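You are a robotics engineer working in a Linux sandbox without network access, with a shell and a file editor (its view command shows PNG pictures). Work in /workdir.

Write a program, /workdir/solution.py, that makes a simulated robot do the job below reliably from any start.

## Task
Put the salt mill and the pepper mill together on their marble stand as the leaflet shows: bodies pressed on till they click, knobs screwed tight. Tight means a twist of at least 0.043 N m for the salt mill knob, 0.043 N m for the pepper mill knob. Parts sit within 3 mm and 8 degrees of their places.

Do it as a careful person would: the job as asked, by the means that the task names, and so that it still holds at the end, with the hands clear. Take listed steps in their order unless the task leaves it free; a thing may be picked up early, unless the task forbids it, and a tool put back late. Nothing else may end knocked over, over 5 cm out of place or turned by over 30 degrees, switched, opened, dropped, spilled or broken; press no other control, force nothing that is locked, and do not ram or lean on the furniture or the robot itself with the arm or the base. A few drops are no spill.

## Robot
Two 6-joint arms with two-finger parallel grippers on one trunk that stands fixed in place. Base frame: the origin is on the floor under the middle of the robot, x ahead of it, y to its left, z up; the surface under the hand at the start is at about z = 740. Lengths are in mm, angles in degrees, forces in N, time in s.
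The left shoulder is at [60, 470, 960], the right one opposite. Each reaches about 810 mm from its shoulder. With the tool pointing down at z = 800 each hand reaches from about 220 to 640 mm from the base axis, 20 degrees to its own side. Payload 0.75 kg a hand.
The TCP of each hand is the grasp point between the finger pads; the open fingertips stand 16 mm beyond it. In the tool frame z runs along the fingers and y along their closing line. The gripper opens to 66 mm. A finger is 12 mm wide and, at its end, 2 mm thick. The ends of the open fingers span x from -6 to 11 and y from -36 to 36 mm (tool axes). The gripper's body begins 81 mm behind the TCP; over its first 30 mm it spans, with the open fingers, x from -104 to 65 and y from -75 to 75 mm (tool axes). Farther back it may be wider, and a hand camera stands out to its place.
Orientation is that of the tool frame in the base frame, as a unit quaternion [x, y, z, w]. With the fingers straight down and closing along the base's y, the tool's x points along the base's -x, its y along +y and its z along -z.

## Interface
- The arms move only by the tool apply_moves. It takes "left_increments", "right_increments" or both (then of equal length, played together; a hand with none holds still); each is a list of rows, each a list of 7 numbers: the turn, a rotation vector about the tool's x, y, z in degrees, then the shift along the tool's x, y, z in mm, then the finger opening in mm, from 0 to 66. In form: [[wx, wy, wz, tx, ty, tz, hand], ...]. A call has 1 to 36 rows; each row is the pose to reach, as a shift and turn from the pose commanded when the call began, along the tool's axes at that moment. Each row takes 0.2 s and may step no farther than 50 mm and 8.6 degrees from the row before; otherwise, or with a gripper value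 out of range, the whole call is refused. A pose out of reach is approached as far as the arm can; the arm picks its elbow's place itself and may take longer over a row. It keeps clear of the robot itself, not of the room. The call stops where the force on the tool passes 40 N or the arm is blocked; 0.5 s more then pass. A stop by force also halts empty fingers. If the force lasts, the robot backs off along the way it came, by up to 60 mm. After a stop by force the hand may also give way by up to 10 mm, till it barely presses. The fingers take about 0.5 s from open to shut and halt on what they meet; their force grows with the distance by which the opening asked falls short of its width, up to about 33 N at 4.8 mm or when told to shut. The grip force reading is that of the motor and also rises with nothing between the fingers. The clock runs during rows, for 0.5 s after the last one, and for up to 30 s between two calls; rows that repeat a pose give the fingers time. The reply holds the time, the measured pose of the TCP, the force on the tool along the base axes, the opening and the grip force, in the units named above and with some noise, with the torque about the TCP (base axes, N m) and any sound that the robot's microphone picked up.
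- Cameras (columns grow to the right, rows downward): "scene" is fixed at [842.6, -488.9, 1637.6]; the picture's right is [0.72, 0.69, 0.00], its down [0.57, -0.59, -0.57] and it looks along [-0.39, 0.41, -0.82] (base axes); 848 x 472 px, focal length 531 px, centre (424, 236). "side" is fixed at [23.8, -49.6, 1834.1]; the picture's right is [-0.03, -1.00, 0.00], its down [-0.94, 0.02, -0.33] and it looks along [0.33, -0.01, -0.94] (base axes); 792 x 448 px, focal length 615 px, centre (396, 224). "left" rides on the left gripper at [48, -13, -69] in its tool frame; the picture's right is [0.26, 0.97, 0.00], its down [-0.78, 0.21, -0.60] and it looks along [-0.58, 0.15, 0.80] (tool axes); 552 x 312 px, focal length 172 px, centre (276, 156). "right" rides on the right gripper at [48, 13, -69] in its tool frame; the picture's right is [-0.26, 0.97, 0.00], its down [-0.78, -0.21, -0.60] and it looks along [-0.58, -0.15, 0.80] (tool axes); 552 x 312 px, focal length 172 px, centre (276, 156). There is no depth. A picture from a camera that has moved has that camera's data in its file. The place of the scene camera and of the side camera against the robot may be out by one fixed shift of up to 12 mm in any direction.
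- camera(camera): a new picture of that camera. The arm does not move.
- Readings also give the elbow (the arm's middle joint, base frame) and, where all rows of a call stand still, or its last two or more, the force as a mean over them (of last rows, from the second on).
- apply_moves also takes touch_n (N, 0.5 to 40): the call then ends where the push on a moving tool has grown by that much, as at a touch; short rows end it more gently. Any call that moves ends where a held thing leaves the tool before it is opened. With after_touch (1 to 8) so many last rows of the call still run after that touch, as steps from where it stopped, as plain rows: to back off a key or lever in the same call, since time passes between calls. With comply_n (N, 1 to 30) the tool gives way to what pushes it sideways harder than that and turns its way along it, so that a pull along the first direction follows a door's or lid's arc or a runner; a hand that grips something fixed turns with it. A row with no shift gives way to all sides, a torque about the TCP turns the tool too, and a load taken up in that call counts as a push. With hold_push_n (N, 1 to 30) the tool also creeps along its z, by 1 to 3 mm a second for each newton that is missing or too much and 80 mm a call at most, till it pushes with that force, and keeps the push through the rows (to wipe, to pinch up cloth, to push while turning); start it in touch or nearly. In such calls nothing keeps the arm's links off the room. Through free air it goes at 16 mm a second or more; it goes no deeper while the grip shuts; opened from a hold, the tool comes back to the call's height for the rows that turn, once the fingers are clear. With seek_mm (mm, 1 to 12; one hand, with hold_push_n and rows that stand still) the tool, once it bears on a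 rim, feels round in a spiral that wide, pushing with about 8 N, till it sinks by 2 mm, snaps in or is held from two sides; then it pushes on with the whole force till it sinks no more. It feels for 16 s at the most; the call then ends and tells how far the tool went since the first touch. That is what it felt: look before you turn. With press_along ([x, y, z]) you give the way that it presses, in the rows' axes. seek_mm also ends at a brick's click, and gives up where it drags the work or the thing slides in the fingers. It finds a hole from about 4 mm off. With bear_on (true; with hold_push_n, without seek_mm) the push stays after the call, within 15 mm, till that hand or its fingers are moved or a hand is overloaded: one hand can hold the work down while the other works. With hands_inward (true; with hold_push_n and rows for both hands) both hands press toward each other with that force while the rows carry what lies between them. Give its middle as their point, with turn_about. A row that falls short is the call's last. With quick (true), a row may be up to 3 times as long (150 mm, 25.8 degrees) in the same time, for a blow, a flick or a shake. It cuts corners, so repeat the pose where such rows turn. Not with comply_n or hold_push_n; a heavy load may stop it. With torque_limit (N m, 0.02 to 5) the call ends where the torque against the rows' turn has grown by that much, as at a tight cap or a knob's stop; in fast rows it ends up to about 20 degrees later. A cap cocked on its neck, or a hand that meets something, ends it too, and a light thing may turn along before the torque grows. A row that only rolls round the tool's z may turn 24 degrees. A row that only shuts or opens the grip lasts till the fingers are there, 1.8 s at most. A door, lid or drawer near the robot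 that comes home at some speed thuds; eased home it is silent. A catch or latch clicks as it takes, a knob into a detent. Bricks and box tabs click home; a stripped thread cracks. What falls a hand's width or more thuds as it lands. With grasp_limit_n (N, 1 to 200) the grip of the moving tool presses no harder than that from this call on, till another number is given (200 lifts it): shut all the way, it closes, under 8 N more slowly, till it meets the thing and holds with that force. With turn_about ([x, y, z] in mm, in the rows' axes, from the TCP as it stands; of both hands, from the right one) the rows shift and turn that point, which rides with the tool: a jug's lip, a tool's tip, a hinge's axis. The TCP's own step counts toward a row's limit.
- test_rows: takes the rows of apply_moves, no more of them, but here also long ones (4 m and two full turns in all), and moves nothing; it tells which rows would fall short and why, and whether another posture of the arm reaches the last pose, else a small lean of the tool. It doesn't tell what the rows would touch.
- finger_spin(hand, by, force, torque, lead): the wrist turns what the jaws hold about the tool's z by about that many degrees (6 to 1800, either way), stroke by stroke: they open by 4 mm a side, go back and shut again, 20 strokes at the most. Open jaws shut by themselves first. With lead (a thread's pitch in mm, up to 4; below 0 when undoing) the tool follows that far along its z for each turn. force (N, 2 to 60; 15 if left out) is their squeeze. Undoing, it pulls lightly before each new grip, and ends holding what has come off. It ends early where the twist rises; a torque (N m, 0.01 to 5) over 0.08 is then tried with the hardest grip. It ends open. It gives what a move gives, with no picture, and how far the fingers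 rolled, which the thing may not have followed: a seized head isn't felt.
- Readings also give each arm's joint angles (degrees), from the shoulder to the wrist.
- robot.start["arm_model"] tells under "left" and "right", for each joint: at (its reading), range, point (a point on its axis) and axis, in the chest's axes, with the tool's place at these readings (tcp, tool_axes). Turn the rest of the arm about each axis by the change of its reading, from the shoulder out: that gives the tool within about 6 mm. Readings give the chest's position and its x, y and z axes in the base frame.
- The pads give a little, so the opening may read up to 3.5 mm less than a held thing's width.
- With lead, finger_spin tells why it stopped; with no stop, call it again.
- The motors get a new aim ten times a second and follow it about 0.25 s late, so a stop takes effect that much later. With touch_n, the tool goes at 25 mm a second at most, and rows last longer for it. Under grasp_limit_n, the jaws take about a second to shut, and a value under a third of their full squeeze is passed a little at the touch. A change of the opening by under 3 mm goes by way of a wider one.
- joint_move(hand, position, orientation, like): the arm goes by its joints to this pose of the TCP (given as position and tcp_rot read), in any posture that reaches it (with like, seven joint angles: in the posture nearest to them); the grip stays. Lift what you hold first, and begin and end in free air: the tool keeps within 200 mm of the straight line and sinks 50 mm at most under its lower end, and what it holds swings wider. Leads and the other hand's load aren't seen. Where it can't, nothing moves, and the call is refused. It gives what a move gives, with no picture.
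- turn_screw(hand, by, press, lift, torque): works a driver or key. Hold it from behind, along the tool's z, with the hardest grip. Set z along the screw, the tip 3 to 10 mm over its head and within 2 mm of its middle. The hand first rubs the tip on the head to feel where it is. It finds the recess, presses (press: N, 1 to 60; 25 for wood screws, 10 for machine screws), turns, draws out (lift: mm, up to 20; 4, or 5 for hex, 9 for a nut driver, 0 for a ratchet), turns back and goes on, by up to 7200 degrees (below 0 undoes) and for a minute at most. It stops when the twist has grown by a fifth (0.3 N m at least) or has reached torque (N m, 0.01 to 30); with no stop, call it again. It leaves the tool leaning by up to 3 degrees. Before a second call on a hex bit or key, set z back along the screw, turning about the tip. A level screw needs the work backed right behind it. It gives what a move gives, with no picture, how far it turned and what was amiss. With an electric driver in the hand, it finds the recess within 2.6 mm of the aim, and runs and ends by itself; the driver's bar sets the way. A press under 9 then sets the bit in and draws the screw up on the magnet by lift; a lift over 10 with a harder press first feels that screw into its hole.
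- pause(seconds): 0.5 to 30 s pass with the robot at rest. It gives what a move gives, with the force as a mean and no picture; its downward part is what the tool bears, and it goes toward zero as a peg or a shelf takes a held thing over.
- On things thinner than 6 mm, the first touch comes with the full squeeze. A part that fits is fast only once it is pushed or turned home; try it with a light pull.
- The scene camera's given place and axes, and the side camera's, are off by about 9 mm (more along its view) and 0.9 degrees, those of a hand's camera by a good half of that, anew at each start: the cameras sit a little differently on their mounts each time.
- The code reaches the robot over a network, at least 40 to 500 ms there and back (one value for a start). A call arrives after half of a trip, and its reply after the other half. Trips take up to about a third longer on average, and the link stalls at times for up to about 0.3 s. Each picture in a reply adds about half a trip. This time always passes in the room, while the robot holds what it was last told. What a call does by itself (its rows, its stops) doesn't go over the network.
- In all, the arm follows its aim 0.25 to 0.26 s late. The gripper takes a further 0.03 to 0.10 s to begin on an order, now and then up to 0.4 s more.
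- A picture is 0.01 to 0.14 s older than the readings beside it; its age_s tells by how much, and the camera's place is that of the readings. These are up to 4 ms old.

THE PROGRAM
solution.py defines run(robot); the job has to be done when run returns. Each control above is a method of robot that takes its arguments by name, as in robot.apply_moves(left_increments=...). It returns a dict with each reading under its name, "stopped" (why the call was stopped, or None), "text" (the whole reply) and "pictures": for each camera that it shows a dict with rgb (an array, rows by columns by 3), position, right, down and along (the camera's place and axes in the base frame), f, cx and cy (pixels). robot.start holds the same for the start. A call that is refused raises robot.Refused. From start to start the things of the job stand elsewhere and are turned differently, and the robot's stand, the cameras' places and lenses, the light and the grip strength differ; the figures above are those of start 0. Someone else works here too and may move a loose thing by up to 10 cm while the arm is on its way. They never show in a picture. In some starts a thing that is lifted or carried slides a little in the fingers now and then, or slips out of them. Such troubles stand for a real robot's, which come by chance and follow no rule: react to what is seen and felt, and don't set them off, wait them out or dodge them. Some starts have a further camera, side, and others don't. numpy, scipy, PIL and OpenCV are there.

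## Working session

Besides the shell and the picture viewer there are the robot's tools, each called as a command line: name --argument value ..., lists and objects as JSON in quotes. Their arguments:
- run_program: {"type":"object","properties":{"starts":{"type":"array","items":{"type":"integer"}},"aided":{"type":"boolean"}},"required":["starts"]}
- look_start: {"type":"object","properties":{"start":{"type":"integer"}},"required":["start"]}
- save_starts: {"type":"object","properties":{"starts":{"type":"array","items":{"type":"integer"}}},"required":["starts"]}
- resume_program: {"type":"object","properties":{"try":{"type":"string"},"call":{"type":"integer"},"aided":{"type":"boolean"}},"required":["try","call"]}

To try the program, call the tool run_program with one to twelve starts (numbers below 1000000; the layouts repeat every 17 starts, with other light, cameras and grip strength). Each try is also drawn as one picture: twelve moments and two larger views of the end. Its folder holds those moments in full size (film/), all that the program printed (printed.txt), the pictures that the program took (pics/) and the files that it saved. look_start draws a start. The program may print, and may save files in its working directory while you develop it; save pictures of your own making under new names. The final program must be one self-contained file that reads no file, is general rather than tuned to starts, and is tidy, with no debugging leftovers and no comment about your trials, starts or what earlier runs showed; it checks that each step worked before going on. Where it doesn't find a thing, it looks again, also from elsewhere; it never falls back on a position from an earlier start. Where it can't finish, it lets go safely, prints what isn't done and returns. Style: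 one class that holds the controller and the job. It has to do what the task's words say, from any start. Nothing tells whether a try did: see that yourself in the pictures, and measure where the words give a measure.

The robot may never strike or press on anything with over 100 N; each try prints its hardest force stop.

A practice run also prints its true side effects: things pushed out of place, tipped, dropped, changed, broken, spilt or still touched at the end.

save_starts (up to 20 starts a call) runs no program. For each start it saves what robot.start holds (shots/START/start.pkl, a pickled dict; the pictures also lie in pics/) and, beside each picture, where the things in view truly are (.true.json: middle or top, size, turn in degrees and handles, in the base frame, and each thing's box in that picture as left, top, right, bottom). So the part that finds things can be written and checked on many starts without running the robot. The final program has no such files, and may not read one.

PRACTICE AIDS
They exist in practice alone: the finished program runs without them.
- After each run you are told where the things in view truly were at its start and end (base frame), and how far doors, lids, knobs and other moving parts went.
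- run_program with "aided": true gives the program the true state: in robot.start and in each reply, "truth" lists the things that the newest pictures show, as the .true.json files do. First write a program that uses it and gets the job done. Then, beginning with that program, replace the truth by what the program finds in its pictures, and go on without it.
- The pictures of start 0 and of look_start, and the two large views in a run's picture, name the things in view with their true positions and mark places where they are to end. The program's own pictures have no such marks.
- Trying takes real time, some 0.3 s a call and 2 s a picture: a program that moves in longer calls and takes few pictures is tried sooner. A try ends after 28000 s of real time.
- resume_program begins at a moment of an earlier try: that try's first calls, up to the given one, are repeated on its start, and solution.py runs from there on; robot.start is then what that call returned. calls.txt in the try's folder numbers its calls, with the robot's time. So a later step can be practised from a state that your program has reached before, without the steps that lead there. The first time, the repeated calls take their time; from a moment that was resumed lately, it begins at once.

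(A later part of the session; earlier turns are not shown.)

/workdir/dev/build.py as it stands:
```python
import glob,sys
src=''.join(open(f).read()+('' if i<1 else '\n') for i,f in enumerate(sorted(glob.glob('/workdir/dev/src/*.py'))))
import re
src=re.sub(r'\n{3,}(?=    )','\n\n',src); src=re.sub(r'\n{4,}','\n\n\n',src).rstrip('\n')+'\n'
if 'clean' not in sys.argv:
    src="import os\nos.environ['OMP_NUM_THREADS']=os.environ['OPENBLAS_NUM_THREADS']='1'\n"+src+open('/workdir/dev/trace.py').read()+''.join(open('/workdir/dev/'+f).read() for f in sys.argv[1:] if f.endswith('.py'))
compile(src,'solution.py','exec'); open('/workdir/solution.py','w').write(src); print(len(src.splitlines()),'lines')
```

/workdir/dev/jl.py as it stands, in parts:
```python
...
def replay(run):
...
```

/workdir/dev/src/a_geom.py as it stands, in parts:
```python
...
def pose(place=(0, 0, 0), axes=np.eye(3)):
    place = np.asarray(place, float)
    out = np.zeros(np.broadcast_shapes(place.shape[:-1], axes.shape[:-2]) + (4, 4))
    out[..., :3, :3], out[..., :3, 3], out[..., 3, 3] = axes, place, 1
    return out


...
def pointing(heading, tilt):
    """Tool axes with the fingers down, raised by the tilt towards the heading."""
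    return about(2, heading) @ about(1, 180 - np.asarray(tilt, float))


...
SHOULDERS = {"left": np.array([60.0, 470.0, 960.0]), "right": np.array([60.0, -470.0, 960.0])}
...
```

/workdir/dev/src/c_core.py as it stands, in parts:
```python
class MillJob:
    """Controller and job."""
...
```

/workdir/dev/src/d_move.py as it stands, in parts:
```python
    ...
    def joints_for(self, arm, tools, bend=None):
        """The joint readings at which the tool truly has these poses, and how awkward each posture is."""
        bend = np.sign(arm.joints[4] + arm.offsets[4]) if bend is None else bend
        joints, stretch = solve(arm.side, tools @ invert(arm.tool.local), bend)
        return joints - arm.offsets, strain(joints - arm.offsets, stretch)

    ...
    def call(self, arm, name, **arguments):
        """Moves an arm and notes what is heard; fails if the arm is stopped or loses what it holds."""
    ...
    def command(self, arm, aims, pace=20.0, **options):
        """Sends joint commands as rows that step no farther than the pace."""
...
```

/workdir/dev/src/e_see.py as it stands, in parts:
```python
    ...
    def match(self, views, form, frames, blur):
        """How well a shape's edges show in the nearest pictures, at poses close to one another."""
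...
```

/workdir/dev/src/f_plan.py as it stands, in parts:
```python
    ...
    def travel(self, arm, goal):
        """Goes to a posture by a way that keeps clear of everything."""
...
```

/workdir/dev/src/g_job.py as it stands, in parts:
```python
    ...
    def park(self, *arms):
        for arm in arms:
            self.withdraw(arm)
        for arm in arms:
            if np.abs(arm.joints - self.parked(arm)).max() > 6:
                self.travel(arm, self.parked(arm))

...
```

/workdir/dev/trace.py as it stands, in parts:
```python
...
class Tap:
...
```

```bash
cd /workdir/dev; cat > t27.py <<'E'
import re,sys,numpy as np
np.set_printoptions(precision=2,suppress=True,linewidth=200)
R=[]
for l in open(f'/workdir/runs/{sys.argv[1]}/trace.txt'):
    m=re.match(r'\s*\d+ (left|right) (\S+) (.*)',l)
    if m: R.append((m[1],m[2],np.array(re.sub(r'[\[\]]',' ',m[3]).split(),float)))
for s in('left','right'):
  for k in sorted({r[1] for r in R}):
    a=np.array([r[2] for r in R if r[:2]==(s,k)])
    if len(a): print(s,k,len(a),'err mean',a[:,3:6].mean(0),'rms',np.sqrt((a[:,3:6]**2).mean(0)),'later moved',np.sqrt(((a[:,6:9]-a[:,3:6])**2).mean(0)),'later rms',np.sqrt((a[:,6:9]**2).mean(0)))
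E
python t27.py 032_start0; python jl.py 032_start0 8 70 | cut -c1-170
```

```text
left 1 12 err mean [ 0.02 -0.32 -0.3 ] rms [0.84 1.   1.53] later moved [0.16 0.29 0.94] later rms [0.93 1.01 2.27]
left 12 12 err mean [-0.2   0.3  -1.17] rms [0.96 1.16 4.83] later moved [0.15 0.3  0.47] later rms [1.02 1.4  5.19]
left 3 12 err mean [ 0.38  0.75 -0.95] rms [0.91 1.08 1.84] later moved [0.26 0.22 0.54] later rms [0.92 1.19 2.1 ]
left 6 12 err mean [-0.08  0.53 -1.65] rms [0.53 1.03 2.29] later moved [0.12 0.13 0.52] later rms [0.58 1.04 2.45]
right 1 12 err mean [-1.01 -0.21 -0.38] rms [1.56 0.61 1.06] later moved [0.22 0.26 0.57] later rms [1.66 0.59 1.22]
right 12 12 err mean [-1.27 -0.51 -2.04] rms [1.37 0.61 2.28] later moved [0.11 0.09 0.24] later rms [1.44 0.65 2.47]
right 3 12 err mean [-0.55 -0.39 -0.53] rms [0.8  0.84 1.3 ] later moved [0.14 0.15 0.42] later rms [0.9  0.91 1.62]
right 6 12 err mean [-1.15 -0.64 -1.67] rms [1.25 0.98 2.05] later moved [0.12 0.18 0.31] later rms [1.33 1.09 2.19]
8 l 1 dA [ 0.04 -0.1   0.25  0.38 -0.17 -0.28] dq [ 0.21 -0.14  0.3  -0.28 -0.25  0.3 ] lag [-0.08  2.26 -0.03 -0.2   0.33  0.19]
10 l 1 dA [-0.02 -0.47  0.84  0.02 -0.43 -0.18] dq [ 0.04 -0.45  0.72 -0.14 -0.18  0.18] lag [-0.02  2.28 -0.14 -0.36  0.58  0.55]
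12 l 1 dA [ 0.18  2.02 -0.98 -0.22 -0.07  0.31] dq [ 0.02  0.44 -0.33  0.15 -0.36 -0.3 ] lag [-0.18  0.7   0.5   0.02  0.29 -0.07]
14 l 1 dA [ 0.07  0.41  0.51  0.   -0.1  -0.06] dq [ 0.03  0.32  0.02  0.11 -0.43 -0.07] lag [-0.22  0.6   0.02  0.12 -0.05 -0.07]
16 l 1 dA [ 0.05  0.29  1.92  0.37 -2.38 -0.52] dq [ 0.14  0.13  1.84  0.14 -1.81 -0.07] lag [-0.14  0.44 -0.06 -0.11  0.52  0.38]
18 l 1 dA [-0.04  0.17  0.37  0.07 -0.5   0.19] dq [-0.02  0.14  0.52  0.2  -0.78 -0.17] lag [-0.11  0.41  0.08  0.03  0.25  0.02]
20 l 3 dA [-0.22 -2.44 -3.77 -0.61  4.26  0.54] dq [ 0.06 -0.61 -2.8  -0.38  3.84  0.26] lag [ 0.17  2.24  1.05  0.27 -0.16 -0.26]
21 l 3 dA [ 0.43  1.93  1.28  0.06 -0.91 -0.04] dq [ 0.22  0.    0.79 -0.23 -0.72  0.33] lag [-0.04  0.32  0.56 -0.02  0.03  0.11]
23 l 3 dA [-0.01 -1.95  1.17  0.26 -0.92 -0.34] dq [ 0.16 -0.13  0.86 -0.26 -0.72  0.19] lag [ 0.14  2.14  0.25 -0.54  0.24  0.64]
25 l 3 dA [ 0.21  1.71  0.66 -0.17 -0.66  0.09] dq [ 0.01 -0.12  0.88  0.28 -0.9  -0.72] lag [-0.05  0.3   0.47 -0.08  0.   -0.17]
27 l 3 dA [-0.01  0.85 -1.86  0.05  0.69 -0.34] dq [ 0.04  0.95 -1.69 -0.2   1.16  0.32] lag [-0.01  0.4   0.65 -0.33  0.47  0.49]
29 l 3 dA [-0.06 -0.06  2.76  0.31 -2.13 -0.64] dq [ 0.04  0.06  1.92  0.72 -2.1  -1.22] lag [ 0.09  0.52 -0.19  0.08  0.5  -0.1 ]
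31 l 3 dA [ 0.31  0.12  0.33  0.25 -0.44 -0.36] dq [ 0.08  0.05  0.5   0.04 -0.41 -0.  ] lag [-0.14  0.46 -0.02 -0.13  0.54  0.27]
33 l 3 dA [-0.88 -2.6  -4.48 -0.93  4.47  1.82] dq [-0.64 -0.99 -3.31 -0.75  3.7   1.37] lag [ 0.1   2.07  1.15  0.06 -0.24 -0.18]
34 l 6 dA [ 0.44  2.29 -0.73 -0.19  0.05  0.23] dq [ 0.19  0.8  -1.17 -0.18  0.22  0.46] lag [-0.16  0.58  0.71  0.06 -0.07  0.05]
36 l 6 dA [ 0.29  0.55  1.91 -0.   -2.07  0.12] dq [ 0.24  0.39  1.63  0.13 -1.69 -0.1 ] lag [-0.21  0.42  0.42  0.19  0.31 -0.17]
38 l 6 dA [ 0.02  0.49  1.58  0.5  -1.75 -0.64] dq [ 0.11  0.73  1.46  0.43 -1.47 -0.57] lag [-0.11  0.66  0.3   0.11  0.58 -0.1 ]
40 l 6 dA [ 0.1   0.33  0.54  0.26 -0.17 -0.34] dq [ 0.06  0.02  0.7   0.27 -0.79 -0.44] lag [-0.15  0.34  0.47  0.12 -0.04 -0.2 ]
42 l 6 dA [-0.39  0.26  1.9   0.85 -2.11 -1.16] dq [-0.11  0.19  1.91  0.84 -1.9  -1.09] lag [ 0.13  0.27  0.48  0.11  0.16 -0.13]
44 l 6 dA [-0.02 -1.87  1.1   0.44 -0.8  -0.65] dq [-0.18  0.    0.91  0.29 -0.8  -0.57] lag [-0.02  2.15  0.29 -0.05  0.17 -0.04]
46 l 4 dA [-0.59 -1.94 -6.4  -1.78  6.92  2.46] dq [-0.47 -1.46 -6.61 -1.73  7.26  2.46] lag [ 0.1   2.62  0.08 -0.    0.52 -0.04]
47 l 12 dA [ 0.3   0.   -0.32 -0.04  0.    0.06] dq [ 0.13 -0.68  0.03 -0.37 -0.4   0.33] lag [-0.07  1.95  0.43 -0.33  0.12  0.23]
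49 l 12 dA [ 0.24 -0.75  0.88 -0.37 -0.6   0.41] dq [ 0.24 -0.38  0.45 -0.12 -0.19  0.27] lag [-0.07  2.32  0.   -0.08  0.53  0.09]
51 l 12 dA [-0.17  2.18  0.44  0.14 -0.6  -0.27] dq [-0.07  0.26  1.24  0.37 -0.94 -0.47] lag [ 0.03  0.4   0.8   0.15  0.19 -0.11]
53 l 12 dA [ 0.   -2.15  2.98  0.54 -2.29 -0.71] dq [ 0.02 -0.53  2.74 -0.15 -2.57 -0.16] lag [ 0.05  2.01  0.56 -0.55 -0.1   0.44]
55 l 12 dA [-0.07 -0.54  2.67 -0.1  -2.48 -0.22] dq [-0.04 -0.32  1.72  0.46 -1.4  -0.44] lag [ 0.08  2.23 -0.4   0.01  0.98  0.22]
57 l 12 dA [-0.17  2.01  1.2   0.59 -1.19 -0.62] dq [-0.17  0.06  1.95  0.65 -2.05 -0.88] lag [ 0.08  0.28  0.34  0.08  0.12 -0.04]
59 l 2 dA [-0.19  0.93 -7.14 -0.69  6.65  1.26] dq [-0.11  0.93 -6.48 -0.87  6.69  1.38] lag [ 0.16  0.27  1.01 -0.11  0.16  0.09]
60 l 1 dA [ 0.38 -2.21  1.49  0.05 -0.69 -0.17] dq [ 0.19 -0.29  0.54 -0.17 -0.42  0.22] lag [-0.03  2.2   0.05 -0.32  0.43  0.47]
62 l 1 dA [-0.27 -0.61  1.71  0.28 -1.51 -0.57] dq [-0.11 -0.77  1.91  0.54 -1.81 -0.95] lag [ 0.13  2.04  0.25 -0.06  0.13  0.09]
64 l 2 dA [-0.07  1.84  1.96  0.39 -2.08 -0.58] dq [-0.28  0.41  1.4   0.73 -1.65 -1.03] lag [-0.08  0.6  -0.3   0.28  0.55 -0.36]
66 l 1 dA [-0.35  0.4   1.63  0.72 -1.76 -1.03] dq [-0.38  0.34  1.89  0.53 -2.12 -0.97] lag [-0.11  0.54 -0.05  0.09  0.19 -0.3 ]
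68 l 1 dA [ 0.13  0.93  0.93  0.62 -1.81 -0.92] dq [-0.06  0.95  0.78  0.61 -1.6  -0.8 ] lag [-0.31  0.56 -0.19  0.08  0.4  -0.19]
70 l 1 dA [ 0.03  0.43  0.22  0.14 -0.46 -0.14] dq [ 0.05  0.12  0.91  0.2  -0.88 -0.21] lag [-0.29  0.25  0.5   0.14 -0.01 -0.26]
```

```bash
cd /workdir/dev; cat > t28.py <<'E'
from jl import *
import matplotlib
E
python t28.py 2>&1 | tail -1; cat > t28.py <<'E'
from jl import *
M=[m for m in replay('032_start0') if m.rows]
for s in SHOULDERS:
    A=[m for m in M if m.side==s]
    for k in range(6):
        for sg in (1,-1):
            B=[m for m in A if sg*(m.aim-m.aim0)[k]>0.1 and sg*(m.q-m.q0)[k]>0.05]
            if len(B)<14: continue
            lag=np.array([(m.q-m.aim)[k] for m in B]); out=[]
            for key in('aim','q'):
                x=np.array([getattr(m,key)[k] for m in B]); best=(9,0)
                for f in np.arange(.2,4,.004):
                    D=np.c_[np.ones(len(x)),np.sin(2*np.pi*f*x),np.cos(2*np.pi*f*x)]; e=(lag-D@np.linalg.lstsq(D,lag,rcond=None)[0]).std()
                    best=min(best,(e,1/f))
                out+=['%s P%.3f res %.2f'%(key,best[1],best[0])]
            print(s,k,sg,len(B),'mean %.2f sd %.2f'%(lag.mean(),lag.std()),*out)
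    L=np.array([m.q-m.aim for m in A]); print(np.corrcoef(L.T).round(1))
E
python t28.py
```

```text
ModuleNotFoundError: No module named 'matplotlib'
left 0 1 16 mean -0.10 sd 0.07 aim P0.996 res 0.05 q P0.916 res 0.05
left 0 -1 15 mean 0.10 sd 0.07 aim P0.604 res 0.07 q P0.444 res 0.06
left 1 1 27 mean 0.42 sd 0.16 aim P0.672 res 0.14 q P0.765 res 0.13
left 1 -1 15 mean 2.16 sd 0.18 aim P0.665 res 0.12 q P0.480 res 0.13
left 2 1 41 mean 0.20 sd 0.30 aim P0.772 res 0.27 q P1.012 res 0.26
left 3 1 24 mean 0.01 sd 0.18 aim P0.265 res 0.15 q P0.522 res 0.15
left 4 -1 43 mean 0.30 sd 0.23 aim P0.282 res 0.21 q P0.519 res 0.20
left 5 -1 27 mean 0.04 sd 0.26 aim P0.538 res 0.21 q P0.667 res 0.24
[[ 1.   0.3  0.2 -0.5 -0.   0.4]
 [ 0.3  1.  -0.1 -0.3  0.1  0.2]
 [ 0.2 -0.1  1.   0.1 -0.8 -0.2]
 [-0.5 -0.3  0.1  1.  -0.1 -0.9]
 [-0.   0.1 -0.8 -0.1  1.   0.3]
 [ 0.4  0.2 -0.2 -0.9  0.3  1. ]]
right 0 1 19 mean -0.11 sd 0.10 aim P5.000 res 0.07 q P4.902 res 0.07
right 0 -1 14 mean 0.06 sd 0.07 aim P0.260 res 0.05 q P0.394 res 0.04
right 1 1 21 mean 0.23 sd 0.14 aim P0.463 res 0.12 q P0.267 res 0.11
right 1 -1 14 mean 1.78 sd 0.15 aim P1.082 res 0.11 q P0.428 res 0.08
right 2 1 44 mean 0.17 sd 0.25 aim P0.465 res 0.22 q P1.582 res 0.23
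right 3 -1 23 mean 0.18 sd 0.15 aim P0.482 res 0.12 q P5.000 res 0.14
right 4 -1 38 mean 0.06 sd 0.20 aim P0.282 res 0.17 q P0.302 res 0.19
right 5 1 33 mean -0.04 sd 0.21 aim P0.294 res 0.19 q P0.583 res 0.19
[[ 1.  -0.  -0.  -0.1  0.1 -0. ]
 [-0.   1.  -0.  -0.4  0.2  0.2]
 [-0.  -0.   1.   0.  -0.7  0.1]
 [-0.1 -0.4  0.   1.  -0.1 -0.7]
 [ 0.1  0.2 -0.7 -0.1  1.   0. ]
 [-0.   0.2  0.1 -0.7  0.   1. ]]
```

```bash
cd /workdir/dev; cat > x1.py <<'E'
def run(robot):
    TAP[0]=robot=Tap(robot); j=MillJob(robot); rnd=np.random.default_rng(1)
    try:
        j.park(*j.arms)
        a=j.arms[0]; x,y,h,t=(430,-60,-48,40)
        j.travel(a,j.joints_for(a,pose([x,y,1000],pointing(h,t)),1)[0])
        for k,steps in ((2,[1.5]+[.1]*10+[.4]*5+[1.]*3+[-2]+[-.1]*8),(4,[-1]+[-.1]*8+[-.4]*4+[-1.]*3+[1]+[.1]*6),(1,[2.5]+[.1]*8+[.4]*4),(0,[.5]+[.05]*8),(3,[1]+[.15]*8)):
            for d in steps:
                j.command(a,[a.aim+d*np.eye(6)[k]],8)
            j.call(a,'pause',seconds=1.0)
        for i in range(24):
            j.command(a,[a.aim+np.array([0,0,1,0,-1,0])*(.15 if i<10 else .5 if i<18 else 1.5)],8)
    finally: pickle.dump(robot.log,open('log.pkl','wb'))
E
python build.py x1.py
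```

```text
2082 lines
```

run_program --starts '[0]' --aided true

```text
start 0: the program ran to its end; ended at 104 s after 117 calls; force stops 0; side effects: none; picture: runs/033_start0/film.png
truly, at the start (base frame, mm): marble mill stand middle [482.0, -81.0, 751.0], turned 13.0 degrees; salt mill foot middle [362.0, 270.0, 761.0], turned 146.0 degrees; salt mill shaft middle [536.0, 223.0, 831.0], turned -90.0 degrees; salt burr ring middle [330.0, 41.0, 749.0], turned 53.0 degrees; mill spring middle [417.0, 208.0, 763.0], turned -153.0 degrees; mill bush middle [499.0, 65.0, 748.0], turned -45.0 degrees; salt mill top middle [410.0, 405.0, 757.0], turned -112.0 degrees; pepper mill foot middle [325.0, -133.0, 749.0], turned -13.0 degrees; pepper mill shaft middle [536.0, -313.0, 831.0], turned -90.0 degrees; pepper burr ring middle [357.0, -275.0, 761.0], turned 36.0 degrees; mill spring middle [533.0, -465.0, 751.0], turned -47.0 degrees; mill bush middle [451.0, -399.0, 760.0], turned 152.0 degrees; pepper mill top middle [561.0, -228.0, 769.0], turned -18.0 degrees; salt mill body middle [575.0, 394.0, 790.0], turned -20.0 degrees; salt mill knob middle [474.0, 193.0, 762.0], turned 158.0 degrees; pepper mill body middle [456.0, -493.0, 790.0], turned -56.0 degrees
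truly, at the end (base frame, mm): marble mill stand middle [482.0, -81.0, 751.0], turned 13.0 degrees; salt mill foot middle [362.0, 270.0, 761.0], turned 146.0 degrees; salt mill shaft middle [536.0, 223.0, 831.0], turned -90.0 degrees; salt burr ring middle [330.0, 41.0, 749.0], turned 53.0 degrees; mill spring middle [417.0, 208.0, 763.0], turned -153.0 degrees; mill bush middle [499.0, 65.0, 748.0], turned -45.0 degrees; salt mill top middle [410.0, 405.0, 757.0], turned -112.0 degrees; pepper mill foot middle [325.0, -133.0, 749.0], turned -13.0 degrees; pepper mill shaft middle [536.0, -313.0, 831.0], turned -90.0 degrees; pepper burr ring middle [357.0, -275.0, 761.0], turned 36.0 degrees; mill spring middle [533.0, -465.0, 751.0], turned -47.0 degrees; mill bush middle [451.0, -399.0, 760.0], turned 152.0 degrees; pepper mill top middle [561.0, -228.0, 769.0], turned -18.0 degrees; salt mill body middle [575.0, 394.0, 790.0], turned -20.0 degrees; salt mill knob middle [474.0, 193.0, 762.0], turned 158.0 degrees; pepper mill body middle [456.0, -493.0, 790.0], turned -56.0 degrees
```

```bash
cd /workdir/dev; cat > t29.py <<'E'
from jl import *
last=None
for m in replay(sys.argv[1]):
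    if m.rows:
        d=m.aim-m.aim0; k=tuple(np.flatnonzero(np.abs(d)>.02))
        if k!=last: print('\njoint',k,end=': ')
        last=k; o=[i for i in range(6) if i not in k]
        print('%+.2f>%s(%.1f)'%(d[k[0]],'/'.join('%.2f'%(m.q-m.aim)[i] for i in k),np.abs((m.q-m.q0)[o]).max()),end=' ')
E
python t29.py 033_start0
```

```text
joint (np.int64(2),): +1.50>0.33(1.2) +0.10>0.21(0.1) +0.10>0.25(0.5) +0.10>0.15(0.0) +0.10>0.08(0.0) +0.10>0.10(0.1) +0.10>0.16(0.2) +0.10>0.31(0.2) +0.10>0.29(0.6) +0.10>-0.07(0.2) +0.10>-0.14(0.0) +0.40>-0.28(0.2) +0.40>0.22(0.5) +0.40>0.23(0.2) +0.40>0.10(0.2) +0.40>0.35(0.3) +1.00>0.57(0.4) +1.00>0.01(0.3) +1.00>0.35(0.3) -2.00>0.51(0.3) -0.10>0.35(0.2) -0.10>0.31(0.4) -0.10>0.38(0.0) -0.10>0.46(0.0) -0.10>0.55(0.1) -0.10>0.57(0.1) -0.10>-0.07(0.4) -0.10>0.02(0.0) 
joint (np.int64(4),): -1.00>0.98(0.1) -0.10>1.08(0.0) -0.10>0.37(0.1) -0.10>0.45(0.0) -0.10>0.53(0.0) -0.10>0.62(0.2) -0.10>0.70(0.0) -0.10>0.80(0.0) -0.10>0.33(0.4) -0.40>0.74(0.8) -0.40>0.94(0.2) -0.40>0.71(0.2) -0.40>0.31(0.2) -1.00>0.22(0.5) -1.00>0.27(0.1) -1.00>0.83(0.2) +1.00>-0.38(0.3) +0.10>-0.37(0.1) +0.10>0.42(0.5) +0.10>0.01(0.2) +0.10>-0.16(0.3) +0.10>-0.28(0.0) +0.10>-0.24(0.2) 
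joint (np.int64(1),): +2.50>0.45(0.2) +0.10>0.53(0.3) +0.10>0.47(0.1) +0.10>0.50(0.2) +0.10>0.43(0.3) +0.10>0.86(0.8) +0.10>0.77(0.0) +0.10>0.66(0.4) +0.10>0.63(0.1) +0.40>0.52(0.3) +0.40>0.71(0.4) +0.40>0.65(0.4) +0.40>0.65(0.2) 
joint (np.int64(0),): +0.50>-0.09(0.2) +0.05>-0.12(0.2) +0.05>-0.13(0.1) +0.05>-0.13(0.1) +0.05>-0.15(0.3) +0.05>-0.22(0.3) +0.05>-0.24(0.1) +0.05>-0.19(0.4) +0.05>-0.23(0.0) 
joint (np.int64(3),): +1.00>-0.19(0.1) +0.15>-0.51(0.2) +0.15>0.31(0.3) +0.15>-0.05(0.3) +0.15>0.00(0.3) +0.15>-0.14(0.0) +0.15>-0.14(0.2) +0.15>-0.24(0.1) +0.15>-0.12(0.3) 
joint (np.int64(2), np.int64(4)): +0.15>-0.08/0.66(0.0) +0.15>-0.17/0.63(0.0) +0.15>-0.28/0.71(0.0) +0.15>0.07/0.33(0.2) +0.15>-0.04/0.41(0.0) +0.15>-0.22/0.56(0.0) +0.15>-0.25/0.54(0.3) +0.15>0.03/0.46(0.2) +0.15>0.05/0.42(0.1) +0.15>0.04/0.35(0.1) +0.50>-0.10/0.16(0.0) +0.50>-0.58/0.60(0.0) +0.50>-0.48/0.61(0.1) +0.50>-0.33/0.53(0.3) +0.50>-0.53/0.58(0.3) +0.50>-0.38/0.50(0.3) +0.50>-0.59/0.63(0.2) +0.50>-0.60/0.71(0.1) +1.50>-0.62/0.79(0.5) +1.50>-0.96/1.19(0.4) +1.50>-0.83/1.06(0.5) +1.50>-0.88/1.22(0.5) +1.50>-0.15/0.36(0.6) +1.50>-0.56/0.86(0.6) 
```

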